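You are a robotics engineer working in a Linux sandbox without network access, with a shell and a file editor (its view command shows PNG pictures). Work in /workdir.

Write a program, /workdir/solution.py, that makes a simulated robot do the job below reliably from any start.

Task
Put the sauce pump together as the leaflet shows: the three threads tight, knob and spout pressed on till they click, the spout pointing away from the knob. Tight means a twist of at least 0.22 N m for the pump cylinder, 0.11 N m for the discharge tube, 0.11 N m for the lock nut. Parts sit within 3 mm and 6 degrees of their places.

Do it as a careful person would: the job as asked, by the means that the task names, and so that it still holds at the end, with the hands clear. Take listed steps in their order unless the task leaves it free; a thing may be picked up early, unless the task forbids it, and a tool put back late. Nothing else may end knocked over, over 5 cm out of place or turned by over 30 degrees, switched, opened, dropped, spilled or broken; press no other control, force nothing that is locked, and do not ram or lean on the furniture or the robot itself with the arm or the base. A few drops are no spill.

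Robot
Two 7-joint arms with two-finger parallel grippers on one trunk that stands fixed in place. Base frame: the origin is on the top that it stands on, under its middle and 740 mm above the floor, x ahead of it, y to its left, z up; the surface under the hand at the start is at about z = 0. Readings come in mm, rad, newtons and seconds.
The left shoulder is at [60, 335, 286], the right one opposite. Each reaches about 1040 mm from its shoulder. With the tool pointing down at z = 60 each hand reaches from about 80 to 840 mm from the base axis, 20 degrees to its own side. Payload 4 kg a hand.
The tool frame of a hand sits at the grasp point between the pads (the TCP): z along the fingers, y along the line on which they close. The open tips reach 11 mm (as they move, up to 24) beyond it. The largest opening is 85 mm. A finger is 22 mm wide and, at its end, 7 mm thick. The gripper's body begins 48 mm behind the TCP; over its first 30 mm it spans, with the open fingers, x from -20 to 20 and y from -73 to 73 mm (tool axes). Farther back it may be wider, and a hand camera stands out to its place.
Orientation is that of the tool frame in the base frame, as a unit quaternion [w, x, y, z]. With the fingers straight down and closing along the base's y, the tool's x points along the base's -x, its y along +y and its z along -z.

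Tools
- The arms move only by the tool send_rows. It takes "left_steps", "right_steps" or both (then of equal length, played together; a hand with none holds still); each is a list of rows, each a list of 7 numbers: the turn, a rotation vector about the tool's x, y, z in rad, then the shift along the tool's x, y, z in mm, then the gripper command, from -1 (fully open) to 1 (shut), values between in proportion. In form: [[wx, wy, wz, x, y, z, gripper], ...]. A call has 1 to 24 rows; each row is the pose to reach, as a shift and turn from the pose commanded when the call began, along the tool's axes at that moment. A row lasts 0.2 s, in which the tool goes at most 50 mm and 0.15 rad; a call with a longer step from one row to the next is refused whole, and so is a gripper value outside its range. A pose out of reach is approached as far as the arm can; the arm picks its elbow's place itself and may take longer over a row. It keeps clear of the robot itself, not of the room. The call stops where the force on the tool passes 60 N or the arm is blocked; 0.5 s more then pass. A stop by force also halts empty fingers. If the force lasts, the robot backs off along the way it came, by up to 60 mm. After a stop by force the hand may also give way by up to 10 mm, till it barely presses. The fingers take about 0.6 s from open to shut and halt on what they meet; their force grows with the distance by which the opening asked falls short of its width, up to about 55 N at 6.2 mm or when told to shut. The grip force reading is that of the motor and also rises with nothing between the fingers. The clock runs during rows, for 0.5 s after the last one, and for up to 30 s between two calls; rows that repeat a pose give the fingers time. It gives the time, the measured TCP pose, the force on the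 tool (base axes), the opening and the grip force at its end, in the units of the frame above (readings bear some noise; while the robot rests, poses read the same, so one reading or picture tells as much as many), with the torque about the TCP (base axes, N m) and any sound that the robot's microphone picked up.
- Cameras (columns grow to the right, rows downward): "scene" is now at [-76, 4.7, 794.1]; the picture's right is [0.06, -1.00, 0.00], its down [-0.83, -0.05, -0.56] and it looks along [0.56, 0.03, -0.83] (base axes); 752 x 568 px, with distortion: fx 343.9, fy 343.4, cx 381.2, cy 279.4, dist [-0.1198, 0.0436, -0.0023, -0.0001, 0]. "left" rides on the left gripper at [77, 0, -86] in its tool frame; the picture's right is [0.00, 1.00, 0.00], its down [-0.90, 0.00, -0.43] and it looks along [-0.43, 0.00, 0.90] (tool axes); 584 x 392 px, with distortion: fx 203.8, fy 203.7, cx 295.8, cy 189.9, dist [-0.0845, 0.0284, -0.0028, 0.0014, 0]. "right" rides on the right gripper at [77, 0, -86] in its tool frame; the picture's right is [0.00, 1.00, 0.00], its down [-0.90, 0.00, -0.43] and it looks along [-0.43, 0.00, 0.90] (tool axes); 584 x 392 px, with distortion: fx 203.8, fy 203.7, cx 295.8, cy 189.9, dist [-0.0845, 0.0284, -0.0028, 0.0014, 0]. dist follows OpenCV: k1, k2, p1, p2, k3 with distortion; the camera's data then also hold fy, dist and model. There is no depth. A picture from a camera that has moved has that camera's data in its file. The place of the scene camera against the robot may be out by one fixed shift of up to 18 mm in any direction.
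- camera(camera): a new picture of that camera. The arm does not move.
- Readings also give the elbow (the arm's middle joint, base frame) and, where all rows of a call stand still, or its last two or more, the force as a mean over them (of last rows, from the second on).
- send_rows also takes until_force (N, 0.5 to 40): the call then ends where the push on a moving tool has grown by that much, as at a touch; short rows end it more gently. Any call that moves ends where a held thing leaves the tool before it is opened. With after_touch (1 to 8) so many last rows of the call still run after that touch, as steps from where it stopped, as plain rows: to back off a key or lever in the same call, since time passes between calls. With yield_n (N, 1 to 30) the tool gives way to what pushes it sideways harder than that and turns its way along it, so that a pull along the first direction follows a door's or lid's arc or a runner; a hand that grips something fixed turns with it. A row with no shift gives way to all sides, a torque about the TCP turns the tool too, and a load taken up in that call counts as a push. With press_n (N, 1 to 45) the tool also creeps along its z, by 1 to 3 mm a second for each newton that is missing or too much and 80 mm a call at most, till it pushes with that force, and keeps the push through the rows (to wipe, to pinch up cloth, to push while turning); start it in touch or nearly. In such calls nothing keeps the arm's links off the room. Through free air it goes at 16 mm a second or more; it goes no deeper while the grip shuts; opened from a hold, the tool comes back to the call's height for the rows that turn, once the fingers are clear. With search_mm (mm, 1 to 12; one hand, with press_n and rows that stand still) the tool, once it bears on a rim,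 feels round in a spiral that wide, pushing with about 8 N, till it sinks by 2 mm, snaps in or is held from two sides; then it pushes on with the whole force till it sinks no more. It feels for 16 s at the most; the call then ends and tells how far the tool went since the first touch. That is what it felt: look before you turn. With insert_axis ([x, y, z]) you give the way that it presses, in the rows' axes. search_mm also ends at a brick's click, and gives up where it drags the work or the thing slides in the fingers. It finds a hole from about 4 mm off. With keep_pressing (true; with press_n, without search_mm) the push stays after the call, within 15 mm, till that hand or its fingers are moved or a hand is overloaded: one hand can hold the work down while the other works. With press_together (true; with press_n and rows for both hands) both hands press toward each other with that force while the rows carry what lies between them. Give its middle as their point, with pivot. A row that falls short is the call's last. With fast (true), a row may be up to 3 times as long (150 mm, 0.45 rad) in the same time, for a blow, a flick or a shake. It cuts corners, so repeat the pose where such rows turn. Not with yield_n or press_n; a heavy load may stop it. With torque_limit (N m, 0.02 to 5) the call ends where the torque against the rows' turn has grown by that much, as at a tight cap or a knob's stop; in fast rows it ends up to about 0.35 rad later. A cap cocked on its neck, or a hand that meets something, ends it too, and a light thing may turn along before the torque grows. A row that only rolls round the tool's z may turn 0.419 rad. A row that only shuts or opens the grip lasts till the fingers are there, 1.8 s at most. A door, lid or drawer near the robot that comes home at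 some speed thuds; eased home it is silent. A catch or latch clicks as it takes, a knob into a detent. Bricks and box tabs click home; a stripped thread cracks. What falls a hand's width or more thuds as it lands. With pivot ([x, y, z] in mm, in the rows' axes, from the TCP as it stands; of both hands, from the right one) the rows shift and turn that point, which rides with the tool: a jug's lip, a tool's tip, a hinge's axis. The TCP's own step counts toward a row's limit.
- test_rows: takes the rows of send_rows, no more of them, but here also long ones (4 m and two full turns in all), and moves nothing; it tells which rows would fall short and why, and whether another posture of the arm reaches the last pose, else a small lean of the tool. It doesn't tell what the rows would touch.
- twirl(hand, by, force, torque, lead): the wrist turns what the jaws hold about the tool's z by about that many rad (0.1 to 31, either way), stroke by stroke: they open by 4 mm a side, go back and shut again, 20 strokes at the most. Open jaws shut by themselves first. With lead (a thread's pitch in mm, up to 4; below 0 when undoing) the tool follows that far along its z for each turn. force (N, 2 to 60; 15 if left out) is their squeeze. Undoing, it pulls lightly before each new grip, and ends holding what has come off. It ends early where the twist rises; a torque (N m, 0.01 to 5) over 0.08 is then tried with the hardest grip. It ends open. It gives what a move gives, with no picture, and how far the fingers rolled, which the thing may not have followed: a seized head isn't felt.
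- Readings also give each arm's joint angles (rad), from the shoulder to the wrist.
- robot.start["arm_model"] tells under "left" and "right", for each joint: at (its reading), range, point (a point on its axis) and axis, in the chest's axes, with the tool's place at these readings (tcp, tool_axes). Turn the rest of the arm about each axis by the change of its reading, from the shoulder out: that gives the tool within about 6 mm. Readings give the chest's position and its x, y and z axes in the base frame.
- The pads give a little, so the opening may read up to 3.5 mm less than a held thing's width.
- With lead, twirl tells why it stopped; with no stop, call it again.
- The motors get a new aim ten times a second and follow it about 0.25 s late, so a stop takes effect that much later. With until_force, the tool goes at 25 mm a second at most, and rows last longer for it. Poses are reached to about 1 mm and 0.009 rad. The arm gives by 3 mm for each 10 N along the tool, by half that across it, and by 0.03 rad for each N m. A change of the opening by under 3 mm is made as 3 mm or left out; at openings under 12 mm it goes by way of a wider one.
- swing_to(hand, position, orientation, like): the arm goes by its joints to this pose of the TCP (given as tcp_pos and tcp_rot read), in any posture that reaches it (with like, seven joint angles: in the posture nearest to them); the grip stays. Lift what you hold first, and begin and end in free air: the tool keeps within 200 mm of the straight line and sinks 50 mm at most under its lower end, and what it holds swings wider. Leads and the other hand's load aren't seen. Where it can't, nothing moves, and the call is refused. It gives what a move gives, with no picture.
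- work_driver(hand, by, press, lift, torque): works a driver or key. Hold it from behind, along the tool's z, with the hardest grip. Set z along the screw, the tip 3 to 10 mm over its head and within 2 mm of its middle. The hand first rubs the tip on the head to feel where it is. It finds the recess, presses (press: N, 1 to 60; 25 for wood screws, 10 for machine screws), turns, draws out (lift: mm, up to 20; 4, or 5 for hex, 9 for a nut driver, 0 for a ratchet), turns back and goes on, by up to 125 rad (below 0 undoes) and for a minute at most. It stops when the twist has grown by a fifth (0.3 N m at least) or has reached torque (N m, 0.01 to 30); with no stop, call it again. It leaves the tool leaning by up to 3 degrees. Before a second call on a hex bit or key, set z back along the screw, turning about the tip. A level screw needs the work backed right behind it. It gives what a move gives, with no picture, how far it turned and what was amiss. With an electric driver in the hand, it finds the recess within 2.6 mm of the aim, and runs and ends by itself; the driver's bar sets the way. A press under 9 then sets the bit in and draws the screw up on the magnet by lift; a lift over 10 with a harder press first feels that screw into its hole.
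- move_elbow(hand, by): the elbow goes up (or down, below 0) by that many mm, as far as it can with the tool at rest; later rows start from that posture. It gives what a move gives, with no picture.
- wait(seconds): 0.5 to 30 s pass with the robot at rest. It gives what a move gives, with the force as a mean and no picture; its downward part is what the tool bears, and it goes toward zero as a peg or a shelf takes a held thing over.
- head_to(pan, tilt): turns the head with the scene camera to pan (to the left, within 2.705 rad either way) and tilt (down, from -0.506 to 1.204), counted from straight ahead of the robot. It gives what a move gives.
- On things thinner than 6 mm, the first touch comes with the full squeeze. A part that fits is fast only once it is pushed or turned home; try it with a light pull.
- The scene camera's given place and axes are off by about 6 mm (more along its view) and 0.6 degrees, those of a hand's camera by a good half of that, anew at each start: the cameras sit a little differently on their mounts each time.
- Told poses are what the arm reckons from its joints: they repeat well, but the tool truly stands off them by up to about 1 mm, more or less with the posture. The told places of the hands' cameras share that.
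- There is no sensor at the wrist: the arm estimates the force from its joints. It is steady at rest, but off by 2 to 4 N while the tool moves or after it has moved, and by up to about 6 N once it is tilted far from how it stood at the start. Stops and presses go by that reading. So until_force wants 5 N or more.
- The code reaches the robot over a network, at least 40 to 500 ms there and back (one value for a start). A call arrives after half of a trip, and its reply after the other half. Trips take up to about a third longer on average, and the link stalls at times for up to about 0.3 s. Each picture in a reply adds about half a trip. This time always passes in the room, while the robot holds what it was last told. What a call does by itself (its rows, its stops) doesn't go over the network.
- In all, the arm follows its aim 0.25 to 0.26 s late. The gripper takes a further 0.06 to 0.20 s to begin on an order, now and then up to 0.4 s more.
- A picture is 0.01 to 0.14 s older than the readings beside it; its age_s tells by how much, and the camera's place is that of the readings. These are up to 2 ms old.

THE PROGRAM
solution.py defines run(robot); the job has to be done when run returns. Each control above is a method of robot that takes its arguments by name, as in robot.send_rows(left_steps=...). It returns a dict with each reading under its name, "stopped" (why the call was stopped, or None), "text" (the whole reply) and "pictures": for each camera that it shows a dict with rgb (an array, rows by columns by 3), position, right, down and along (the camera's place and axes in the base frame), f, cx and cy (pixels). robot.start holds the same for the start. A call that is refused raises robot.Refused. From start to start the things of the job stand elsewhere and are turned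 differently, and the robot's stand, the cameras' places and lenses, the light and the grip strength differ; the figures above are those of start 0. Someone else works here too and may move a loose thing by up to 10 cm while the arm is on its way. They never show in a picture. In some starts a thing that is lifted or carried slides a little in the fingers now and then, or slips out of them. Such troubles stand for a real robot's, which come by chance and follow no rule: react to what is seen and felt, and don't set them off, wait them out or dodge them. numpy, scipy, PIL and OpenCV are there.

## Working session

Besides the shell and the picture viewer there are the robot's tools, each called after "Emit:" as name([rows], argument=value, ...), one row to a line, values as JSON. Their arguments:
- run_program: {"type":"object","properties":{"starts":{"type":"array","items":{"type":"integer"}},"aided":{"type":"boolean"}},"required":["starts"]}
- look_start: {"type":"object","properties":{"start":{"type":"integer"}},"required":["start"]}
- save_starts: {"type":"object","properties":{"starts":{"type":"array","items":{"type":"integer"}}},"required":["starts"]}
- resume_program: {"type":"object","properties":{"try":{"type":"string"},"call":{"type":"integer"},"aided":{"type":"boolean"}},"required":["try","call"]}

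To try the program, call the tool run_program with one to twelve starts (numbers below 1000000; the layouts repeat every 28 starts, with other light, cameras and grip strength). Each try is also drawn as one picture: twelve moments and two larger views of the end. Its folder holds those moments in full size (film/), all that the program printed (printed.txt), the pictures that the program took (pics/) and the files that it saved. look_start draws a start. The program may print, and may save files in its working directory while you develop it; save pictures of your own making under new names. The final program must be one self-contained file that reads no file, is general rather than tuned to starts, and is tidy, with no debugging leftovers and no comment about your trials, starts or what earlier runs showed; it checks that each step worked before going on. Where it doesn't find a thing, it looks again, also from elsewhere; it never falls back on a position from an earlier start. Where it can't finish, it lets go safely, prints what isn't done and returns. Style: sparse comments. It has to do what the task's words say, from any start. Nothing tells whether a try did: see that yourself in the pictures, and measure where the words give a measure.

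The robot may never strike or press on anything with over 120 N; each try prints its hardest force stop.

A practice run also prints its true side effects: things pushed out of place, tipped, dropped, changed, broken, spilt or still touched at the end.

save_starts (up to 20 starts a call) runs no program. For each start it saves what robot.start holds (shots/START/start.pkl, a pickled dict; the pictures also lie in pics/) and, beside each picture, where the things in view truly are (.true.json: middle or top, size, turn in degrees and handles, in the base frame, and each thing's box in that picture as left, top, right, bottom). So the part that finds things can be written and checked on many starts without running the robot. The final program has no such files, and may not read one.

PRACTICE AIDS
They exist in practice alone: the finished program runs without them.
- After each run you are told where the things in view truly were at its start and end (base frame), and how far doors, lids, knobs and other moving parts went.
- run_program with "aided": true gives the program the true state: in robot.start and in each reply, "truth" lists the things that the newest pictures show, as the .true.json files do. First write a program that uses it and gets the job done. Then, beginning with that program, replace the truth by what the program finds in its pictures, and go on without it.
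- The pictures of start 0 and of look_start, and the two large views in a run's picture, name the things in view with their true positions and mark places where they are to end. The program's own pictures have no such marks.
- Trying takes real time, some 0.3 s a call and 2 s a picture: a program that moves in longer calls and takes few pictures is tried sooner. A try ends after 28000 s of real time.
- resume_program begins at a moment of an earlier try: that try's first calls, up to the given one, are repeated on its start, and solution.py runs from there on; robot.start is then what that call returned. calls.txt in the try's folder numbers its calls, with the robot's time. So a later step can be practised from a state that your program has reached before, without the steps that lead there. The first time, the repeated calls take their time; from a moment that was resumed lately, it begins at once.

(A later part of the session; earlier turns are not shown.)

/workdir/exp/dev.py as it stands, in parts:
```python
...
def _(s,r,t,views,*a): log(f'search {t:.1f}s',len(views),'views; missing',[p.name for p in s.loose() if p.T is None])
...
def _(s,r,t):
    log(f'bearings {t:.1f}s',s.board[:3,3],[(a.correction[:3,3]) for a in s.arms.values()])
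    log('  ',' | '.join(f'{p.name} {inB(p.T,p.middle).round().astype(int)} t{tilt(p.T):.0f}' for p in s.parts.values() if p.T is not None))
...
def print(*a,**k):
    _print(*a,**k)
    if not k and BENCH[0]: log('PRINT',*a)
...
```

```bash
cd /workdir && cat src/f_vision.py && cat src/h_search.py
```

```text
COLOURS = ("red", "blue", "white", "black", "steel", "brass", "wire")
OPEN_FINGERS = lines(*[(np.multiply(a, (1, side, 1)), np.multiply(b, (1, side, 1))) for side in (1, -1) for a, b in (
    ((-10.1, 42.6, 7), (-10.1, 42.6, -17)), ((-8.5, 42.6, 9), (7.5, 42.6, 9)), ((9.2, 43.5, 9), (9.2, 50, 9)),
    ((9.2, 50.9, 7), (9.2, 50.9, -24)), ((9.2, 45.45, 7), (9.2, 45.45, -24)), ((9.2, 46.3, -26.1), (9.2, 50, -26.1)))])


def ramp(x, low, high):
    return np.clip((x - low) / (high - low), 0, 1)


class View:
    """A picture with its camera; a hand's picture also knows where that hand stood."""

    def __init__(self, picture, arm=None):
        self.rgb, self.arm = np.ascontiguousarray(picture["rgb"], np.uint8), arm
        self.told = told_place(picture)
        self.focal = np.array([picture["f"], picture.get("fy", picture["f"])])
        self.centre = np.array([picture["cx"], picture["cy"]])
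        self.dist = np.array(picture.get("dist", np.zeros(5)), float)
        self.error = np.eye(4)
        self.blinds = []
        if arm:
            self.tool, self.hand = self.told @ inverse(arm.mount), hand_solids(arm.width)
            self.blinds = [s.moved(self.tool) for s in self.hand + (arm.part.solids(arm.held) if arm.part else [])]

    @property
    def place(self):
        return self.error @ self.told @ (self.arm.correction if self.arm else np.eye(4))

    @property
    def eye(self):
        return self.place[:3, 3]

    def in_hand(self, blinded=True):
        """The same view in the frame of its tool."""
        view = copy.copy(self)
        view.told, view.error, view.blinds = self.arm.mount, np.eye(4), self.hand * blinded
        return view

    def project(self, points):
        T = self.place
        p = (points - T[:3, 3]) @ T[:3, :3]
        depth = np.maximum(p[..., 2], 1e-3)
        x, y = np.clip(p[..., 0] / depth, -4, 4), np.clip(p[..., 1] / depth, -4, 4)
        k1, k2, p1, p2, k3 = self.dist
        r = x * x + y * y
        s = 1 + r * (k1 + r * (k2 + r * k3))
        return np.stack([x * s + 2 * p1 * x * y + p2 * (r + 2 * x * x),
                         y * s + p1 * (r + 2 * y * y) + 2 * p2 * x * y], -1) * self.focal + self.centre

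    def sees(self, points, solids=(), border=4):
        uv, eye = self.project(points), self.eye
        seen = (uv > border).all(axis=1) & (uv < np.array(self.rgb.shape[1::-1]) - 1 - border).all(axis=1)
        if seen.any():
            middle = points[seen].mean(axis=0)
            spread = np.linalg.norm(points[seen] - middle, axis=1).max() + 2
            for grow, group in ((0.8, self.blinds), (-0.3, solids)):
                for solid in group:
                    share = np.clip((solid.T[:3, 3] - middle) @ (eye - middle) / norm(eye - middle) ** 2, 0, 1)
                    if norm(middle + share * (eye - middle) - solid.T[:3, 3]) < spread + norm(solid.half):
                        seen &= ~solid.hides(points, eye, grow)
        return seen

    @cached_property
    def tones(self):
        """Logarithmic colours, with the colour differences stressed."""
        rgb = cv2.GaussianBlur(self.rgb.astype(np.float32), (0, 0), 0.5)
        level = np.percentile(self.rgb[::4, ::4, 1], 70)
        mix = np.array([[0.33, 0.34, 0.33], [0.7, -0.7, 0], [0.3, 0.3, -0.6]], np.float32)
        return np.log(rgb + np.float32(0.5 * level + 5)) @ mix.T

    @cached_property
    def grain(self):
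        """How finely patterned the picture is round each pixel."""
        grey = self.tones[..., 0]
        fine = np.abs(grey - cv2.medianBlur(grey, 5))
        return (cv2.GaussianBlur(np.minimum(fine, 0.08), (0, 0), 2.0) * 10)[..., None]

    @cached_property
    def colours(self):
        """How well each pixel suits each of the COLOURS, 0 to 255."""
        r, g, b = np.moveaxis(self.rgb.astype(np.float32) + 6, 2, 0)
        small = cv2.resize(self.rgb, None, fx=0.25, fy=0.25, interpolation=cv2.INTER_AREA)
        around = cv2.resize(cv2.medianBlur(small, 25), r.shape[::-1]).astype(np.float32) + 6
        level = np.maximum(around.max(axis=2), 0.8 * np.percentile(small.max(axis=2), 70))
        top = np.maximum(np.maximum(r, g), b)
        pale = ramp(np.minimum(np.minimum(r, g), b) / top, 0.45, 0.65)
        return np.dstack([np.uint8(255 * suits) for suits in (
            ramp(r / g, 1.7, 2.2) * ramp(b / g, 0.5, 0.75),
            ramp(b / r, 1.35, 1.8),
            pale * ramp(np.maximum(b / around[..., 2], g / around[..., 1] - 0.03), 1.02, 1.25) * ramp(top / level, 0.7, 0.95),
            ramp(top / level, 0.85, 0.55) * ramp(b / top, 0.35, 0.6) * ramp(r / top, 0.45, 0.6),
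            pale,
            np.maximum(ramp(b / r, 0.72, 0.55) * ramp(g / r, 0.45, 0.6), 0.8 * ramp(top, 225, 250)),
            ramp(self.grain[..., 0], 0.1, 0.3) * ramp(cv2.blur(b, (5, 5)) / cv2.blur(top, (5, 5)), 0.3, 0.5))])


def sample(image, uv):
    flat = uv.reshape(-1, uv.shape[-2], 2).astype(np.float32)
    values = cv2.remap(image, flat, None, cv2.INTER_LINEAR, borderMode=cv2.BORDER_REPLICATE)
    return values.reshape(uv.shape[:-1] + image.shape[2:])


class Evidence:
    """The picture edges near a shape's outline in one view."""

    def __init__(self, shape, T, view, reach, solids=(), layer="tones"):
        points, tangents, weights = shape.edges(apply(inverse(T), view.eye))
        points, tangents = apply(T, points), tangents @ T[:3, :3].T
        seen = view.sees(points, solids) if len(points) else np.zeros(0, bool)
        self.points, tangents, self.weights = points[seen], tangents[seen], weights[seen]
        self.share = seen.mean() if len(points) else 0.0
        if not seen.any():
            return
        uv = self.uv = view.project(self.points)
        slopes = (view.project(self.points[:, None] + 0.1 * np.eye(3)) - uv[:, None]) / 0.1
        along = unit((tangents[:, :, None] * slopes).sum(1))
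        across = along[:, ::-1] * (1, -1)
        self.pull = (slopes * across[:, None]).sum(2)
        reach = min(24.0, 2.0 + reach * np.median(np.linalg.norm(self.pull, axis=1)))
        ticks = np.arange(-int(reach * 2) - 2, int(reach * 2) + 3) / 2
        grid = uv[:, None, None] + np.array([-1.2, 0, 1.2])[:, None, None] * along[:, None, None]
        tones = sample(getattr(view, layer), grid + ticks[:, None] * across[:, None, None]).mean(axis=1)
        steep = np.linalg.norm(tones[:, 2:] - tones[:, :-2], axis=2)
        left, mid, right = steep[:, :-2], steep[:, 1:-1], steep[:, 2:]
        peaks = np.where((mid > left) & (mid >= right), mid, 0)
        offsets = ticks[2:-2] + 0.25 * (left - right) / np.minimum(left - 2 * mid + right, -1e-6)
        best = np.argsort(-peaks, axis=1)[:, :6]
        peaks, self.offsets = np.take_along_axis(peaks, best, 1), np.take_along_axis(offsets, best, 1)
        self.strengths = peaks**2 / (peaks**2 + 0.035**2) * (0.7 + 0.3 * peaks / (peaks + 0.15))

    def rates(self, pivot):
        """Pixels that each point moves per mm and per rad of a motion about the pivot."""
        return np.hstack([self.pull, np.cross(self.points - pivot, self.pull)])


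def motion(step, pivot):
    R = rot(step[3:])
    return pose(pivot + step[:3] - R @ pivot, R)


def agreement(found, moves, width):
    offsets, strengths, _ = found
    return strengths * np.exp(-0.5 * ((offsets - moves[..., None]) / width) ** 2)


def pooled(evidence):
    return [np.concatenate([getattr(e, key) for e in evidence]) for key in ("offsets", "strengths", "weights")]


def snap(found, J, x, pulled, widths):
    """Robust least squares: the x, in units of its prior spread, that lays the outline on the edges."""
    offsets, _, weights = found
    for width in widths:
        match = agreement(found, J @ x, width)
        total = match.sum(axis=1)
        target = (match * offsets).sum(axis=1) / (total + 1e-9)
        w = 0.3 * weights * match.max(axis=1) / (total + 0.25) / max(width, 0.6) ** 2
        information = J.T @ (J * w[:, None]) + np.eye(len(x))
        x = np.linalg.solve(information, J.T @ (w * target) - pulled)
    return x


def scan(found, J, pulled, tries):
    """A random search for the best x, narrowing round the best ones so far."""
    offsets, strengths, weights = found
    keep = np.random.default_rng(0).permutation(len(J))[:260]
    ticks = np.arange(-26, 26.1, 0.5, dtype=np.float32)
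    table = agreement((offsets[keep, None], strengths[keep, None], None), ticks, 1.0).max(axis=2)
    table = (table * weights[keep, None] / weights[keep].sum()).astype(np.float32)
    rng, best = np.random.default_rng(1), np.zeros((1, J.shape[1]))
    for spread in (0.8, 0.35, 0.15):
        x = np.vstack([best, best[rng.integers(len(best), size=tries)] + spread * rng.normal(size=(tries, J.shape[1]))])
        index = np.clip((x @ J[keep].T) * 2 + 52.5, 0, 104).astype(int)
        value = table[np.arange(len(keep)), index].sum(axis=1) - 0.006 * ((x + pulled) ** 2).sum(axis=1)
        best = x[np.argsort(-value)[:8]]
    return best[0]


def freedom(shift, turn=0.0, axes=None):
    """Columns of the motions that a fit may make, each as large as its expected error."""
    axes = np.eye(3) if axes is None else axes
    columns = np.zeros((6, 6))
    columns[:3, :3], columns[3:, 3:] = axes * shift, axes * turn
    return columns[:, np.abs(columns).sum(axis=0) > 0]


def fit(shape, T, views, free, solids=(), pivot=None, layer="tones", tries=500):
    """Moves a shape from T till its outline lies on the edges in the views. Gives the pose and its support, 0 to 1."""
    points = np.vstack([shape.creases[:, :3], shape.limbs[:, :3]])
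    pivot = apply(T, (points.min(axis=0) + points.max(axis=0)) / 2 if pivot is None else pivot)
    size = np.linalg.norm(apply(T, points) - pivot, axis=1).max()
    reach = 1.6 * np.abs(free[:3]).max() + size * np.abs(free[3:]).max()
    total, placed, support = np.zeros(free.shape[1]), T, 0.0
    for stage, widths in enumerate(((1.2, 0.9, 0.7), (1.0, 0.8, 0.6, 0.6), (0.6, 0.5, 0.5))):
        evidence = [Evidence(shape, placed, v, (reach, min(reach, 2.0), 0.5)[stage], solids, layer) for v in views]
        evidence = [e for e in evidence if len(e.points) > 7]
        if not evidence:
            return T, 0.0
        found = pooled(evidence)
        J = np.vstack([e.rates(pivot + (free @ total)[:3]) for e in evidence]) @ free
        x = scan(found, J, total, tries) if stage == 0 and tries else np.zeros(len(total))
        x = snap(found, J, x, total, widths)
        total += x
        placed = motion(free @ total, pivot) @ T
        support = agreement(found, J @ x, 0.7).max(axis=1) @ found[2] / (found[2].sum() + 5)
    return placed, float(support)


def adjust(shape, T, views, doubt, solids=()):
    """Finds the board's pose and the errors of the cameras' mounts, from views with open hands.

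    doubt: how far the views may disagree.
    """
    arms = list({v.arm.name: v.arm for v in views}.values())
    fingers = [v.in_hand(False) for arm in arms for v in [v for v in views if v.arm is arm][-2:]]
    board, mount, wobble = freedom((12, 12, 0.4), (0, 0, 0.02)), freedom(3.0, 0.007), freedom(0.35, 0.0012)
    starts = [a.correction for a in arms]
    total = np.zeros(4 + 6 * len(arms) + 6 * len(views))
    origin, placed = T[:3, 3], T
    for stage, (reach, widths) in enumerate(((0.3, (12, 6, 3, 2, 1.5)), (1.5, (1, 0.8, 0.6)), (0.5, (0.6, 0.5, 0.5)))):
        evidence, rows = [], []
        for k, view in enumerate(views + fingers):
            on_board = k < len(views)
            seen, at, hiding = (shape, placed, solids) if on_board else (OPEN_FINGERS, np.eye(4), ())
            free = freedom((doubt, doubt, doubt / 3), doubt / 1000) if on_board else freedom(doubt / 2)
            alone = at if stage else fit(seen, at, [view], free, hiding)[0]
            e = Evidence(seen, alone, view, reach, hiding)
            if len(e.points) > 7:
                e.offsets += (e.pull * (e.points - apply(at @ inverse(alone), e.points))).sum(axis=1, keepdims=True)
                J, a, b = np.zeros((len(e.points), len(total))), 4 + 6 * arms.index(view.arm), 4 + 6 * (len(arms) + k)
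                own = -e.rates(view.eye)
                J[:, a:a + 6] = own @ np.kron(np.eye(2), view.place[:3, :3]) @ mount
                if on_board:
                    J[:, :4], J[:, b:b + 6] = e.rates(origin) @ board, own @ wobble
                evidence.append(e)
                rows.append(J)
        found, J = pooled(evidence), np.vstack(rows)
        x = snap(found, J, np.zeros(len(total)), total, widths)
        total += x
        placed = motion(board @ total[:4], origin) @ T
        steps = total[4:].reshape(-1, 6)
        for arm, start, step in zip(arms, starts, steps):
            arm.correction = start @ motion(mount @ step, np.zeros(3))
        for view, step in zip(views, steps[len(arms):]):
            view.error = motion(wobble @ step, view.told[:3, 3])
    return placed, float(agreement(found, J @ x, 0.7).max(axis=1) @ found[2] / found[2].sum())
def open_pixels(view, solids):
    """1 where the picture shows the table or what lies on it, 0 where one of the solids is in the way."""
    rows, columns = view.rgb.shape[:2]
    uv = np.stack(np.meshgrid(np.arange(1, columns, 3.0), np.arange(1, rows, 3.0)), 2)
    rays = cv2.undistortPoints(((uv - view.centre) / view.focal).reshape(-1, 1, 2), np.eye(3), view.dist)[:, 0]
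    rays, eye = np.column_stack([rays, np.ones(len(rays))]) @ view.place[:3, :3].T, view.eye
    ground = eye + rays * (eye[2] / np.maximum(-rays[:, 2:], 0.2))
    free = rays[:, 2] < -0.2
    for solid in solids:
        free[free] = ~solid.hides(ground[free], eye, 2.5)
    return cv2.resize(free.reshape(uv.shape[:2]).astype(np.float32), (columns, rows))


def resting(part, axes, place):
    """The part's pose with its middle over the place and its lowest point at the place's height."""
    lowest = (part.skin @ axes.T)[:, 2].min() if not isinstance(part, Ball) else (axes @ part.middle)[2] - part.size
    return pose(place - (axes @ part.middle) * (1, 1, 0) - lowest * UP, axes)


class Search:
    """Edges and colours of several views, gathered on level planes, in which outlines are tried everywhere."""

    CELL, STEP, LEVELS, BINS, RIM = 2.0, 6.0, 11, 8, 46

    def __init__(self, views, board, known, low, high):
        self.board = board
        self.grid = np.stack(np.meshgrid(*[np.arange(a, b, self.CELL) for a, b in zip(low, high)], [0.0]), -1)[:, :, 0]
        rows, columns = self.grid.shape[:2]
        rims = [bar((*(BOARD_MIDDLE + BOARD_HALF * a), 8), (*(BOARD_MIDDLE + BOARD_HALF * b), 8), 0.5, 4).moved(board)
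                for a, b in (((1, 1), (1, -1)), ((1, -1), (-1, -1)), ((-1, -1), (-1, 1)), ((-1, 1), (1, 1)))]
        layers = [(v, open_pixels(v, v.blinds + known), open_pixels(v, rims)) for v in views]
        self.edges = np.zeros((self.LEVELS, self.BINS, rows + 2 * self.RIM, columns + 2 * self.RIM), np.int8)
        self.colours = np.zeros((self.LEVELS, len(COLOURS)) + self.edges.shape[2:], np.int8)
        inner = np.s_[self.RIM:-self.RIM, self.RIM:-self.RIM]
        for level in range(self.LEVELS):
            points = apply(board, self.grid + UP * level * self.STEP).astype(np.float32)
            total = sum(self.contribution(points, *layer) for layer in layers)
            mean = total[..., 1:3] / (total[..., :1] + 0.02)
            for k in range(self.BINS):
                angle = 2 * np.pi * k / self.BINS
                along = cv2.GaussianBlur(mean[..., 0] * np.cos(angle) + mean[..., 1] * np.sin(angle), (0, 0), 0.6)
                self.edges[level, k][inner] = 100 * np.clip(along, -0.15, 0.6)
            self.colours[level][(slice(None), *inner)] = np.moveaxis(total[..., 4:] / (total[..., 3:4] + 0.02), 2, 0) / 2.55

    def contribution(self, points, view, free, off_rims):
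        coarse = points[::4, ::4]
        way = view.eye - coarse
        far = np.linalg.norm(way, axis=2)
        wide = np.stack(np.meshgrid(np.arange(points.shape[1]) / 4, np.arange(points.shape[0]) / 4), 2).astype(np.float32)
        spread = cv2.remap(np.dstack([view.project(coarse), (way[..., 2] / far) ** 4 * (250 / far) ** 2]).astype(np.float32),
                           wide, None, cv2.INTER_LINEAR, borderMode=cv2.BORDER_REPLICATE)
        uv = np.ascontiguousarray(spread[..., :2])
        weight = cv2.erode(cv2.remap(free, uv, None, cv2.INTER_LINEAR), np.ones((3, 3))) * spread[..., 2]
        tones = sample(view.tones, uv)
        gx, gy = (cv2.Sobel(tones, cv2.CV_32F, *d, scale=0.125) for d in ((1, 0), (0, 1)))
        scale = 1 / ((gx * gx + gy * gy).sum(2) + 0.035**2)
        ones, trust = np.ones_like(weight), sample(off_rims, uv)
        found = [trust, (gy * gy - gx * gx).sum(2) * scale * trust, -2 * (gx * gy).sum(2) * scale * trust]
        return np.dstack(found + [ones, cv2.remap(view.colours, uv, None, cv2.INTER_NEAREST)]) * weight[..., None]

    def mean(self, maps, points, kinds):
        rows, columns = self.grid.shape[:2]
        total = np.zeros((rows, columns), np.int16)
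        cells = np.round(points / (self.CELL, self.CELL, self.STEP)).astype(int) + (self.RIM, self.RIM, 0)
        for (x, y, level), kind in zip(cells, kinds):
            total += maps[min(level, self.LEVELS - 1), kind, y:y + rows, x:x + columns]
        return total * np.float32(0.01 / len(points))

    def proposals(self, part, count):
        """The likeliest few poses of the part for each way that it can rest."""
        outside = (np.abs(self.grid[..., :2] - BOARD_MIDDLE) - BOARD_HALF).max(axis=2)
        surfaces = [(BOARD_TOP, outside < 0.5 * part.size), (0.0, outside > -0.5 * part.size)]
        inner, found = part.core, []
        for rest in part.rests():
            base = resting(part, rest, np.zeros(3))
            shape = part.shape.moved(base)
            points, tangents, _ = shape.edges(UP * 3000)
            if (points[:, 2] < 54).sum() < 12:
                points, tangents = shape.creases[:, :3], shape.creases[:, 3:6]
            keep = thinned(np.flatnonzero(points[:, 2] < 54), 70)
            points, slopes = points[keep], np.arctan2(tangents[keep, 1], tangents[keep, 0])
            inside = apply(base, inner)
            inside = inside[inside[:, 2] < 54]
            turns = 1 if part.round and abs(rest[2, 2]) > 0.99 else int(1.3 * part.size) + 4
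            best, poses, which = np.zeros(outside.shape, np.float32), [], np.zeros(outside.shape, np.int16)
            for yaw in np.linspace(0, 2 * np.pi, turns, endpoint=False):
                bins = np.round((slopes + yaw) * self.BINS / np.pi).astype(int) % self.BINS
                for height, allowed in surfaces:
                    T = pose(UP * height, rot(UP * yaw))
                    tint = self.mean(self.colours, apply(T, inside), [COLOURS.index(part.colour)] * len(inside))
                    outline = self.mean(self.edges, apply(T, points), bins)
                    score = (0.3 * tint**2 if part.colour == "wire" else (outline + 0.03) * (0.1 + tint)) * allowed
                    which[score > best] = len(poses)
                    best = np.maximum(best, score)
                    poses.append(T @ base)
            peaks = np.argwhere((best == cv2.dilate(best, np.ones((7, 7)))) & (best > 0.02))
            peaks = sorted(map(tuple, peaks), key=lambda at: -best[at])[:count]
            found += [(best[at], self.board @ pose(self.grid[at]) @ poses[which[at]]) for at in peaks]
        top = max((score for score, _ in found), default=0)
        return [T for score, T in found if score > 0.3 * top]


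def tint(part, T, views, solids):
    """How far the pictures show the part's colour where it would be."""
    points, seen = apply(T, part.core), []
    for view in views:
        uv = view.project(points[view.sees(points, solids)]).round().astype(int)
        seen += list(view.colours[uv[:, 1], uv[:, 0], COLOURS.index(part.colour)])
    return float(np.sum(seen)) / 255 / (len(seen) + 1)


def band_contrast(cylinder, T, views, solids):
    """How much darker the cylinder looks where its knurled band should be than at its other end."""
    shades = ([], [])
    for view in views:
        x, y, _ = apply(inverse(T), view.eye)
        patch = np.array([20.5 * heading(np.arctan2(y, x) + a) + z * UP for a in np.linspace(-0.9, 0.9, 9) for z in (-3, 0, 3)])
        for shade, height in zip(shades, (9.0, cylinder.height - 9.0)):
            points = apply(T, patch + height * UP)
            shade += list(sample(view.tones, view.project(points)[None])[0, view.sees(points, solids), 0])
    return np.mean(shades[1]) - np.mean(shades[0]) if min(map(len, shades)) > 10 else 0.0


def hover(part, T, board):
    """How far the part's lowest point is over the board or the table."""
    points = apply(inverse(board) @ T, part.skin if not isinstance(part, Ball) else [part.middle])
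    ground = BOARD_TOP * (np.abs(points[:, :2] - BOARD_MIDDLE) < BOARD_HALF - 2).all(axis=1)
    return (points[:, 2] - ground).min() - part.size * isinstance(part, Ball)


def settle_on(part, T, views, solids, spread, board):
    """Fits a resting part near T to the views. Gives its pose and its likeness, about 1 for the real thing."""
    points, chosen = apply(T, part.core), []
    for view in sorted(views, key=lambda v: norm(v.eye - points.mean(axis=0))):
        if len(chosen) < 4 and view.sees(points, solids, 10).mean() > 0.35:
            chosen.append(view)
    if isinstance(part, Ball):
        turns = np.zeros((6, 0))
    elif part.round:
        flat = abs(T[2, 2]) > 0.99 and part.height > 0.8 * part.size
        turn = spread * (0.012 if flat else min(0.06, 2.0 / part.size))
        turns = freedom(0, (turn, turn, 0), T[:3, :3])
    else:
        turns = freedom(0, spread * 0.035)
    T, support = fit(part.shape, T, chosen, np.hstack([freedom((spread, spread, min(spread, 3.0))), turns]), solids, layer=part.layer)
    space = hover(part, T, board)
    if chosen and 0.8 < abs(space) and space < 4:
        sight = unit(sum(unit(view.eye - apply(T, part.middle)) for view in chosen))
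        down = fit(part.shape, shifted(T, -space * sight / max(sight[2], 0.5)), chosen,
                   np.hstack([freedom((1.5, 1.5, 0.2)), 0.3 * turns]), solids, layer=part.layer, tries=200)
        T, support = down if space < -1.5 or down[1] > 0.88 * support else (T, support)
    mirrors = part.colour == "steel" and part.round and abs(T[2, 2]) > 0.98
    return T, support * (0.25 + 0.75 * max(tint(part, T, chosen, solids), 0.65 * mirrors)) / part.usual


def try_rests(part, found, views, solids, board):
    """Tries the fit again with a round part resting in each of its ways."""
    T = found[0]
    turns = np.arctan2(T[1, 2], T[0, 2]) + SPINS[::4]
    place = np.r_[apply(T, part.middle)[:2], apply(T, part.skin)[:, 2].min() - hover(part, T, board)]
    for rest in part.rests() if part.round and not isinstance(part, Ball) else ():
        for turn in turns if abs(rest[2, 2]) < 0.99 else turns[:1]:
            rival = settle_on(part, resting(part, rot(UP * turn) @ rest, place), views, solids, 3.0, board)
            found = rival if rival[1] > found[1] + 0.06 else found
    return found


def polish(part, found, views, solids, tries, board):
    """Tries the fit again from turned poses, for a part that leans on something."""
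    rng = np.random.default_rng(2)
    for _ in range(0 if isinstance(part, Ball) else tries):
        T = found[0]
        start = motion(np.r_[0, 0, 0, rng.normal(size=3) * min(0.4, 9 / part.size)], apply(T, part.middle)) @ T
        found = max(found, settle_on(part, start, views, solids, 3.5, board), key=lambda f: f[1])
    return found


def find_board(view):
    """The board's rough pose, from its colour; it may be the wrong way round."""
    grid = np.stack(np.meshgrid(np.arange(0, 1100, 3.0), np.arange(-600, 600, 3.0), [BOARD_TOP]), -1)[:, :, 0]
    hue, depth, light = np.moveaxis(cv2.cvtColor(sample(view.rgb, view.project(grid)), cv2.COLOR_RGB2HSV), 2, 0)
    mask = cv2.morphologyEx(np.uint8((hue > 15) & (hue < 38) & (depth > 120) & (light > 40)), cv2.MORPH_OPEN, np.ones((3, 3)))
    count, labels, stats, _ = cv2.connectedComponentsWithStats(mask)
    if count < 2:
        return None
    centre, size, angle = cv2.minAreaRect(grid[labels == 1 + np.argmax(stats[1:, 4])][:, :2].astype(np.float32))
    if np.abs(np.sort(size)[::-1] - 2 * BOARD_HALF).max() > 45:
        return None
    return pose((*centre, 0), rot(UP * np.radians((angle + 90 * (size[0] < size[1])) % 180))) @ pose((*-BOARD_MIDDLE, 0))


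def find_leaflet(view, board, views):
    """The leaflet's pose behind the board, roughly from the scene's view and then from the others."""
    poses = np.array([board @ pose((u, v, 0), rot(UP * yaw)) for u in range(-200, 201, 12) for v in range(220, 340, 8)
                      for yaw in np.arange(-0.4, 0.41, 0.04)], np.float32)
    points, tangents, _ = LEAFLET.edges(apply(inverse(board @ pose((0, 270, 0))), view.eye))
    keep = thinned(np.arange(len(points)), 70)
    tones, scores = cv2.GaussianBlur(view.tones[..., 0], (0, 0), 1.5), []
    for batch in np.array_split(poses, 20):
        uv, ahead = (view.project(p @ batch[:, :3, :3].transpose(0, 2, 1) + batch[:, None, :3, 3])
                     for p in (points[keep], points[keep] + tangents[keep]))
        across = 2.5 * unit(ahead - uv)[..., ::-1] * (1, -1)
        scores.append(np.minimum(np.abs(sample(tones, uv + across) - sample(tones, uv - across)), 0.15).mean(axis=1))
    rough = poses[np.argsort(-np.concatenate(scores))[:24:4]].astype(float)
    return max((fit(LEAFLET, T, views, freedom((18, 14, 0), (0, 0, 0.03))) for T in rough), key=lambda f: f[1])
```

```bash
cd /workdir && cat off.py && cat exp/dev.py && ls runs/062_start145/pics && cat runs/062_start145/calls.txt | head -50
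```

```text
"""offline access to checkpoints and saved views"""
import lib,sys,pickle,glob
from dv import *
sys.modules['solmod']=lib
np.set_printoptions(suppress=True,precision=2,linewidth=200)
def ck(run,c,cls=None):
    d,_,_=pickle.load(open(glob.glob(f'runs/*{run}/ck_{c}.pkl')[-1],'rb')); cls=cls or getattr(lib,'Assembler',Handler)
    s=cls.__new__(cls); s.doubted=[]; s.unsure=[]; s.__dict__.update(d); s.moved=set(s.moved)
    for a in s.arms.values(): a.rig=s
    s.plate=s.parts['bridge plate']
    for p in kit(): s.parts[p.name].__dict__.update({k:v for k,v in p.__dict__.items() if k not in('T','seat')})
    return s
def vw(s,run,c):
    d=pickle.load(open(glob.glob(f'runs/*{run}/vw/{c}.pkl')[-1],'rb')); v=View.__new__(View); v.__dict__.update(d); v.rgb=cv2.imdecode(d['png'],1); v.arm=s.arms[d['hand']]; v.hand=[b.moved(inverse(v.tool)) for b in v.blinds[:12]]; return v
import pickle,time,os,glob,json,traceback,functools,sys
np.set_printoptions(suppress=True,precision=2,linewidth=200)
LOG=open('log.txt','a',buffering=1)
CALLS=[0]; CAP=[2000]; THUMBS=[]; BENCH=[None]
_p=print
def log(*a): _p(f"[{BENCH[0].state['clock']:.0f}s c{CALLS[0]}]",*a,file=LOG)
class Spy:
    def __init__(s,r): s.r=r; s.start=r.start; s.Refused=r.Refused
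    def __getattr__(s,n):
        f=getattr(s.r,n)
        def g(**k):
            CALLS[0]+=1
            if CALLS[0]==CAP[0]: raise RuntimeError('dev cap')
            try: r=f(**k)
            except s.Refused as e: log('REFUSED',n,e); raise
            if n!='camera':
                extra=[l for l in r['text'].splitlines() if not re.match(r'(clock|left_|right_|chest|head|left joints|right joints)',l) and l.strip()]
                extra=[l for l in extra if 'as was asked' not in l and 'amount asked' not in l]
                if extra or n not in('send_rows','move_elbow'): log('  >',n,{a:b for a,b in k.items() if 'steps' not in a and a not in('position','orientation','like')},' | '.join(extra).replace('the commanded pose','').replace(' is now the measured one','')[:300].split('now lies')[0])
            return r
        return g
def thumb(view,items,c,text,half=45,solids=()):
    x,y=np.clip(np.int32(view.project(np.array(c,float))),0,[583,391]); x0,y0=x-half,y-half; sc=240/(2*half)
    im=cv2.copyMakeBorder(view.rgb[...,::-1],300,300,300,300,0)[y0+300:y0+300+2*half,x0+300:x0+300+2*half]
    im=cv2.resize(im,(240,240),interpolation=cv2.INTER_CUBIC)
    for k,(shape,T) in enumerate(items):
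        p,_,_=shape.edges(apply(inverse(T),view.eye)); p=apply(T,p)
        for uv in view.project(p[view.sees(p,solids)]) if len(p) else ():
            cv2.circle(im,tuple(np.int32(((uv-(x0,y0)+.5)*sc-.5)*8)),7,((0,255,0),(255,0,255),(255,255,0))[k%3],-1,cv2.LINE_AA,3)
    text=f'{len(THUMBS)} {text}'
    cv2.putText(im,text,(2,13),0,.45,(0,0,0),3); cv2.putText(im,text,(2,13),0,.45,(255,255,255),1)
    os.makedirs('th',exist_ok=True); cv2.imwrite(f'th/{len(THUMBS):03d}.jpg',im); THUMBS.append(text); return len(THUMBS)-1
def half_for(view,part,T): return int(np.clip(1.15*part.size*204/norm(view.eye-apply(T,part.middle))+12,35,150))
def inB(T,p=(0,0,0)): return apply(inverse(BENCH[0].board)@T,p).round(1)
def tilt(T): return round(float(np.degrees(np.arccos(np.clip(T[2,2],-1,1)))),1)
def after(cls,name):
    def deco(h):
        f=getattr(cls,name)
        @functools.wraps(f)
        def g(s,*a,**k):
            t=time.process_time()
            try: r=f(s,*a,**k)
            except (Trouble,Dropped) as e: log('  !',name,e); raise
            h(s,r,time.process_time()-t,*a,**k); return r
        setattr(cls,name,g)
    return deco
@after(Bench,'search')
def _(s,r,t,views,*a): log(f'search {t:.1f}s',len(views),'views; missing',[p.name for p in s.loose() if p.T is None])
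@after(Bench,'get_bearings')
def _(s,r,t):
    log(f'bearings {t:.1f}s',s.board[:3,3],[(a.correction[:3,3]) for a in s.arms.values()])
    log('  ',' | '.join(f'{p.name} {inB(p.T,p.middle).round().astype(int)} t{tilt(p.T):.0f}' for p in s.parts.values() if p.T is not None))
@after(Bench,'recheck')
def _(s,r,t,*a):
    if r: log('GONE',[apply(inverse(s.board),c).round() for c in r],[p.name for p in s.loose() if p.T is None])
@after(Handler,'next_move')
def _(s,r,t,part,seat):
    (arm,way,T,end),final=r; G=T@way[0]; E=end@way[0]
    log(f'plan {part.name} {t:.1f}s',arm.name,'final' if final else f'to {inB(end)} t{tilt(end)}','w',way[1],'pitch',round(180-tilt(way[0])),'tool tilt',round(180-tilt(G)),'->',round(180-tilt(E)),'from',inB(T,part.middle),'t',tilt(T))
@after(Handler,'examine')
def _(s,r,t,part,views):
    k=[thumb(v,[(part.shape,part.T)],part.centre,part.name,half_for(v,part,part.T)) for v in views]
    log(f'examine {part.name} {t:.1f}s',r,inB(part.T,part.middle),'t',tilt(part.T),'like %.2f'%settle_on(part,part.T,views,s.things(part),1.,s.board)[1],'th',k)
@after(Handler,'take')
def _(s,r,t,arm,part,way):
    if r: log('taken',part.name,'width %.1f/%.1f now %.1f'%(arm.gripped,way[1],arm.width),'grip',s.state[arm.name+'_gripper_force'])
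_mh=Handler.measure_held
def mh(s,arm,views,*a):
    h=arm.held; r=_mh(s,arm,views,*a); p=arm.part; v=views[-1].in_hand()
    k=thumb(v,[(p.shape,arm.held)],apply(arm.held,p.middle),'held '+p.name,half_for(v,p,arm.held))
    log('held',p.name,'%.2f'%r,'d',apply(arm.held,p.middle)-apply(h,p.middle),np.degrees(rotvec(arm.held[:3,:3]@h[:3,:3].T)).round(1),'end',arm.held[:3,3],'th',k); return r
Handler.measure_held=mh
import types
_m=sys.modules['solmod']=types.ModuleType('solmod')
for _c in (Arm,Part,Ball,Seal,Plate,Spout,Solid,Shape,Kinematics,View): _c.__module__='solmod'; setattr(_m,_c.__name__,_c)
def save(s,tag):
    d={k:v for k,v in s.__dict__.items() if k!='robot'}; r=s.robot; d['state']={k:v for k,v in s.state.items() if k!='pictures'}
    for a in s.arms.values(): a.robot=a.rig=None
    pickle.dump((d,CALLS[0],s.state['clock']),open(f'ck_{CALLS[0]}.pkl','wb'))
    for a in s.arms.values(): a.robot,a.rig=r,s
    log('=== checkpoint',tag)
VIEWS=[]
_pic=Arm.picture
def pic(arm):
    v=_pic(arm); os.makedirs('vw',exist_ok=True); d={k:x for k,x in v.__dict__.items() if k not in('arm','rgb')}; d['png']=cv2.imencode('.png',v.rgb)[1]; d['hand']=arm.name
    pickle.dump(d,open(f'vw/{CALLS[0]}.pkl','wb')); return v
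Arm.picture=pic
def begin(robot,cls):
    r=Spy(robot)
    if 'arm_model' in robot.start and robot.start['clock']==0:
        s=BENCH[0]=cls(r); return s,True
    st=os.getcwd().split('start')[-1]; C=[]
    for f in sorted(glob.glob(f'/workdir/runs/*_start{st}/ck_*.pkl'))[::-1][:60]:
        try: d,c,clock=pickle.load(open(f,'rb'))
        except Exception: continue
        C.append((abs(clock-robot.start['clock'])+sum(norm(np.subtract(d['state'][h+'_tcp_pos'],robot.start[h+'_tcp_pos'])) for h in HANDS),f))
    d,c,clock=pickle.load(open(min(C)[1],'rb')); print('checkpoint',min(C))
    s=BENCH[0]=cls.__new__(cls); s.released=set(); s.doubted=[]; s.unsure=[]; s.locked=False; s.__dict__.update(d); s.moved=set(s.moved); s.robot=r; s.state=robot.start; CALLS[0]=c
    for a in s.arms.values(): a.robot,a.rig=r,s; a.touched=False; a.kin.low[3]=0.2
    if isinstance(getattr(s,'last',None),str): s.last=s.arms[s.last]
    s.plate=s.parts['bridge plate']
    for p in kit():
        q=s.parts[p.name]; q.__class__=p.__class__; q.__dict__.update({k:v for k,v in p.__dict__.items() if k not in('T','seat') and not (k=='sided' and k in q.__dict__)})
    return s,False
def truth(s,cam,*names):
    T=s.robot.camera(camera=cam).get('truth') or []
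    return [(t['name'][-8:],apply(inverse(s.board),t['centre']).round(1).tolist(),t['yaw'],t['tilt'],t['foot_top_z']) for t in T if t['name'] in names]
TW=[]; YAWS=[False]
_send=Arm.send
def send(arm,goals,**o):
    r=_send(arm,goals,**o)
    if 'torque_limit' in o: log('   stroke',len(goals),'z %.1f'%arm.T[2,3],'F',arm.force.round(),'M %.2f'%arm.reading('torque')[2],'w',arm.width,'g',arm.reading('gripper_force'),'STOP' if r else '')
    return r
Arm.send=send
TN={'white ball':'large valve ball','blue ball':'small valve ball','seal':'cylinder seal','cylinder':'pump cylinder','first collar':'gauging collar','second collar':'gauging collar','spring':'return spring','washer':'spring washer','knob':'pump knob','spout':'pump spout'}
AIDED=[False]
def tr(s,arm,*parts): return truth(s,arm.name,*[TN.get(n,n) for n in parts]) if AIDED[0] else ''
def st(s,arm,tag='',*more):
    log(tag,'tcp',inB(arm.T),'yaw %.1f t%.1f'%(np.degrees(np.arctan2(arm.T[1,0],arm.T[0,0])),180-tilt(arm.T)),'F',arm.force,'w',arm.width,*more)
@after(Assembler,'sight_pump')
def _(s,r,t,V):
    shape=s.pump(); top=apply(s.body.T,(0,0,max(q.seat[2,3]+q.height for q in s.mounted())*.7)); s.V=V
    log(f'pump {t:.1f}s sup {s.support:.2f} moved {r:.1f}',inB(s.body.T)[:2],np.degrees(rotvec((inverse(s.board)@s.body.T)[:3,:3]))[2].round(1),[thumb(v,[(shape,s.body.T)],top,'pump',90) for v in V])
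@after(Assembler,'sight_mouth')
def _(s,r,t,V,u,mouth):
    v=V[-1]; near=s.pump().around(np.array([u,0,mouth]),30.); log('mouth off (tool)',v.tool[:3,:3].T@r,[thumb(v,[(near,shifted(s.body.T,r))],apply(s.body.T,(u,0,mouth)),'mouth',40)])
@after(Assembler,'probe')
def _(s,r,t,arm,entry,depth):
    x=''
    if AIDED[0]:
        L=s.robot.camera(camera=arm.name).get('truth') or []; T={t['name']:t for t in L}; p=arm.part; n=TN.get(p.name,p.name)
        me=min([t for t in L if t['name']==n],key=lambda t:norm(np.array(t['centre'])-arm.T[:3,3]),default=None); end=apply(inverse(s.body.T),(arm.T@arm.held)[:3,3])
        tg='discharge tube' if p.name in('lock nut','spout') else 'plunger' if end[2]>112 and p.name!='plunger' else 'pump cylinder' if p.name=='plunger' else 'pump body'
        if me and tg in T:
            c=np.array(T[tg]['centre'],float)
            if tg=='pump body': c+=heading(np.radians(T[tg]['yaw']))*(BIG_PORT if end[0]<0 else SMALL_PORT)
            if p.name=='bridge plate': c+=s.body.T[:3,0]*24
            if p.name=='spout': c+=s.body.T[:3,0]*28.3
            lev=axes_from(UP,np.cross(entry[:3,1],UP)); e=lev.T@(np.array(me['centre'])-c); x=f"ERR {e[0]:.1f} {e[1]:.1f} tilt {me['tilt']} z {me['foot_top_z']} tgtilt {T[tg]['tilt']}"
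    log(f'   probe {arm.part.name} sunk {r:.1f}/{depth:.1f} end',apply(inverse(s.body.T),(arm.T@arm.held)[:3,3]).round(1),'F',arm.force.round(),x)
@after(Assembler,'holds_fast')
def _(s,r,t,arm): log('   fast',r)
@after(Assembler,'push')
def _(s,r,t,arm,lowest,limit): log('   push',*PU,'lowest %.1f'%lowest,'w',arm.width,'CLICK' if s.clicked() else 'no click',tr(s,arm,'knob','spout','pump body')); PU.clear()
PU=[]
_mv=Arm.move
def mv(arm,*g,**o):
    r=_mv(arm,*g,**o)
    if o.get('shift')==1.0: PU.append('%.1f:%.0f'%(arm.T[2,3],arm.force[2]))
    return r
Arm.move=mv
@after(Assembler,'insert')
def _(s,r,t,arm,*a): pass
@after(Assembler,'tighten')
def _(s,r,t,arm,th,n,enough): log('   tighten',r,'need %.2f'%enough,*TW,tr(s,arm,arm.part.name,'pump body','bridge plate')); TW.clear()
_ins=Assembler.inspect
def ins(s,part):
    ok,D=_ins(s,part); T=part.T@D; like=s.likeness
    log(f'inspect {part.name} like {like:.2f} d',D[:3,3].round(1),'rot',np.degrees(rotvec(D[:3,:3])).round(1),[thumb(v,[(part.shape,T)],apply(T,part.middle),'is '+part.name,half_for(v,part,T)) for v in s.V],ok); return ok,D
Assembler.inspect=ins
@after(Assembler,'carry_out')
def _(s,r,t,name,*a):
    log(tr(s,s.last,name,'pump body',*(['bridge plate','plunger'] if name in('lock nut','guide bush','spout') else []))); s.V=None; save(s,name)
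_print=print
def print(*a,**k):
    _print(*a,**k)
    if not k and BENCH[0]: log('PRINT',*a)
@after(Assembler,'swivel')
def _(s,r,t,part,turn): log('swivel',part.name,'%.1f'%np.degrees(turn),tr(s,s.last,'bridge plate','pump body','lock nut','discharge tube','spout'))
@after(Assembler,'true_plate')
def _(s,r,t,*a): log('true_plate hole',apply(s.parts['bridge plate'].seat,BIG_PORT*EX).round(1),tr(s,s.last,'bridge plate','pump body','lock nut','discharge tube','pump cylinder'))
LASTT=[None]
_cam=Spy.__getattr__
def _ga(s,n):
    g=_cam(s,n)
    if n!='camera': return g
    def h(**k):
        r=g(**k); LASTT[0]=r.get('truth'); return r
    return h
Spy.__getattr__=_ga
def yaws(*names):
    T={t['name']:t['yaw'] for t in LASTT[0] or []}
    return '/'.join('%g'%T[n] if n in T else '?' for n in names)
@after(Assembler,'follow')
def _(s,r,t,arm,T,spread):
    x='M%.0f w%.1f g%.0f (%.1f)'%(100*arm.reading('torque')[2],arm.width,arm.reading('gripper_force'),np.degrees(yaw(inverse(s.board)@r)))
    n=s.plate.seat is not None
    if AIDED[0]: x+=' z%.1f '%arm.T[2,3]+yaws('pump body',*['discharge tube','bridge plate']*n,TN.get(arm.part.name,arm.part.name))
    TW.append(x+';')
000_left.json
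000_left.png
000_right.json
000_right.png
000_scene.json
000_scene.png
001_left.json
001_left.png
012_scene.json
012_scene.png
016_right.json
016_right.png
022_right.json
022_right.png
024_right.json
024_right.png
027_right.json
027_right.png
040_left.json
040_left.png
042_left.json
042_left.png
045_left.json
045_left.png
047_left.json
047_left.png
050_left.json
050_left.png
052_left.json
052_left.png
1 0.3 s camera
2 1.5 s send_rows
3 2.4 s send_rows
4 4.1 s move_elbow
5 6.8 s send_rows
6 12.6 s send_rows
7 18.1 s send_rows
8 22.6 s send_rows
9 22.8 s camera
10 23.9 s send_rows
11 27.9 s send_rows
12 28.1 s camera
13 34.0 s send_rows
14 39.5 s send_rows
15 41.6 s send_rows
16 41.8 s camera
17 43.9 s send_rows
18 44.1 s camera
19 48.0 s send_rows
20 48.2 s camera
21 54.2 s send_rows
22 59.7 s send_rows
23 64.2 s send_rows
24 65.8 s send_rows
25 71.7 s send_rows
26 77.2 s send_rows
27 79.1 s send_rows
28 79.2 s camera
29 81.2 s send_rows
30 81.4 s camera
31 84.1 s send_rows
32 84.3 s camera
33 87.1 s send_rows
34 87.3 s camera
35 89.9 s send_rows
36 90.1 s camera
37 92.6 s send_rows
38 92.8 s camera
```

View /workdir/runs/062_start145/pics/012_scene.png

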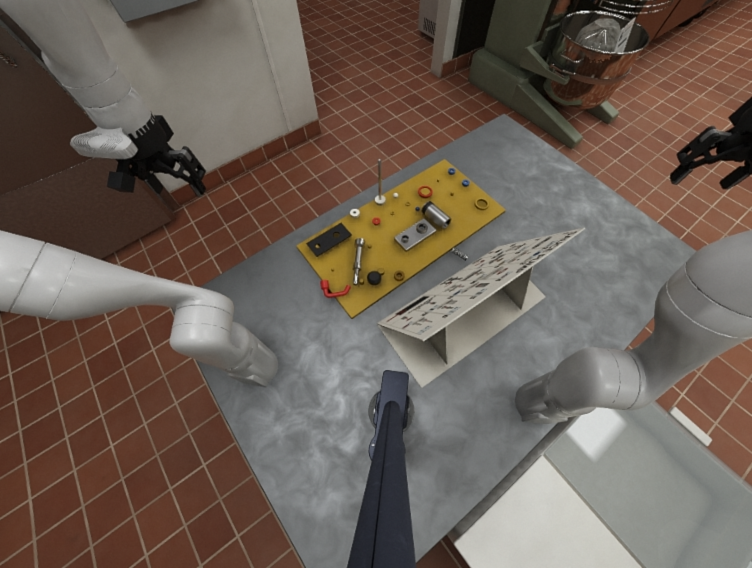

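```bash
cd /workdir && cat dv.py && python3 -c "
import cv2,glob,numpy as np
fs=sorted(glob.glob('runs/062_start145/pics/0[1-5]*_[lr]*.png'))
ims=[cv2.imread(f) for f in fs]; print(fs)
while len(ims)%3: ims.append(ims[0]*0)
cv2.imwrite('v/a.png',np.vstack([np.hstack(ims[i:i+3]) for i in range(0,len(ims),3)]))
"; ls runs/062_start141/ck_* | head -3
```

```text
from lib import *
import pickle
def proj(p,P):
    d=np.asarray(P,float)-p['position']; x=d@p['right']; y=d@p['down']; z=np.maximum(d@p['along'],1e-3)
    x=x/z;y=y/z;k1,k2,p1,p2,k3=p['dist'];r=x*x+y*y;s=1+r*(k1+k2*r)
    return np.stack([p['f']*(x*s+2*p1*x*y+p2*(r+2*x*x))+p['cx'],p['fy']*(y*s+p1*(r+2*y*y)+2*p2*x*y)+p['cy']],-1)
def rect(p,o,a,b,ar,br,sc,grid=20):
    A,B=np.meshgrid(np.arange(ar[0],ar[1],1/sc),np.arange(br[0],br[1],1/sc))
    uv=proj(p,o+A[...,None]*a+B[...,None]*b).astype(np.float32)
    im=cv2.remap(p['rgb'][...,::-1].copy(),uv[...,0],uv[...,1],cv2.INTER_CUBIC)
    if grid:
        ov=im.copy()
        for t in range(-1000,1000,grid):
            if ar[0]<t<ar[1]:
                x=int((t-ar[0])*sc); cv2.line(ov,(x,0),(x,9999),(0,255,0),1); cv2.putText(im,str(t),(x-8,12),0,.35,(0,255,255)); cv2.putText(ov,str(t),(x-8,12),0,.35,(0,255,255))
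            if br[0]<t<br[1]:
                y=int((t-br[0])*sc); cv2.line(ov,(0,y),(9999,y),(0,255,0),1); cv2.putText(im,str(t),(0,y+4),0,.35,(0,255,255)); cv2.putText(ov,str(t),(0,y+4),0,.35,(0,255,255))
        im=cv2.addWeighted(im,.75,ov,.25,0)
    return im
def sheet(ims,n,path):
    h=max(i.shape[0] for i in ims); w=max(i.shape[1] for i in ims)
    ims=[cv2.copyMakeBorder(i,0,h-i.shape[0],0,w-i.shape[1],0) for i in ims]
    while len(ims)%n: ims.append(ims[0]*0)
    cv2.imwrite(path,np.vstack([np.hstack(ims[j:j+n]) for j in range(0,len(ims),n)]))
class FakeArm:
    def __init__(s,name,mount): s.name=name; s.mount=mount; s.correction=np.eye(4); s.width=85
def load(path):
    D=pickle.load(open(path,'rb')); A={h:FakeArm(h,D['mount'][h]) for h in HANDS}; V=[]
    for s in D['shots']:
        A[s['hand']].width=s['width']; v=View(s['p'],A[s['hand']]); v.tag=s.get('tag','survey'); V.append(v)
    return D,A,V
def overlay(view,items,c=None,half=(60,45),sc=4,solids=(),text=''):
    if c is None: x0,y0=0,0; im=view.rgb[...,::-1]
    else:
        x,y=np.clip(np.int32(view.project(np.array(c,float))),0,[583,391]); x0,y0=x-half[0],y-half[1]
        im=cv2.copyMakeBorder(view.rgb[...,::-1],300,300,300,300,0)[y0+300:y0+300+2*half[1],x0+300:x0+300+2*half[0]]
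    im=cv2.resize(im,None,fx=sc,fy=sc,interpolation=cv2.INTER_CUBIC)
    for k,(shape,T) in enumerate(items):
        p,_,_=shape.edges(apply(inverse(T),view.eye)); p=apply(T,p)
        if not len(p): continue
        for uv in view.project(p[view.sees(p,solids)]):
            cv2.circle(im,tuple(np.int32(((uv-(x0,y0)+.5)*sc-.5)*8)),9,((0,255,0),(255,0,255),(255,255,0))[k%3],-1,cv2.LINE_AA,3)
    cv2.putText(im,text,(2,13),0,.45,(255,255,255),1)
    return im
def plane(view,T,ar,br,sc,grid=10):
    P=view.place; p=dict(position=P[:3,3],right=P[:3,0],down=P[:3,1],along=P[:3,2],f=view.focal[0],fy=view.focal[1],cx=view.centre[0],cy=view.centre[1],dist=view.dist,rgb=view.rgb)
    return rect(p,T[:3,3],T[:3,0],T[:3,1],ar,br,sc,grid)
['runs/062_start145/pics/016_right.png', 'runs/062_start145/pics/022_right.png', 'runs/062_start145/pics/024_right.png', 'runs/062_start145/pics/027_right.png', 'runs/062_start145/pics/040_left.png', 'runs/062_start145/pics/042_left.png', 'runs/062_start145/pics/045_left.png', 'runs/062_start145/pics/047_left.png', 'runs/062_start145/pics/050_left.png', 'runs/062_start145/pics/052_left.png']
runs/062_start141/ck_1013.pkl
runs/062_start141/ck_1064.pkl
runs/062_start141/ck_107.pkl
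```

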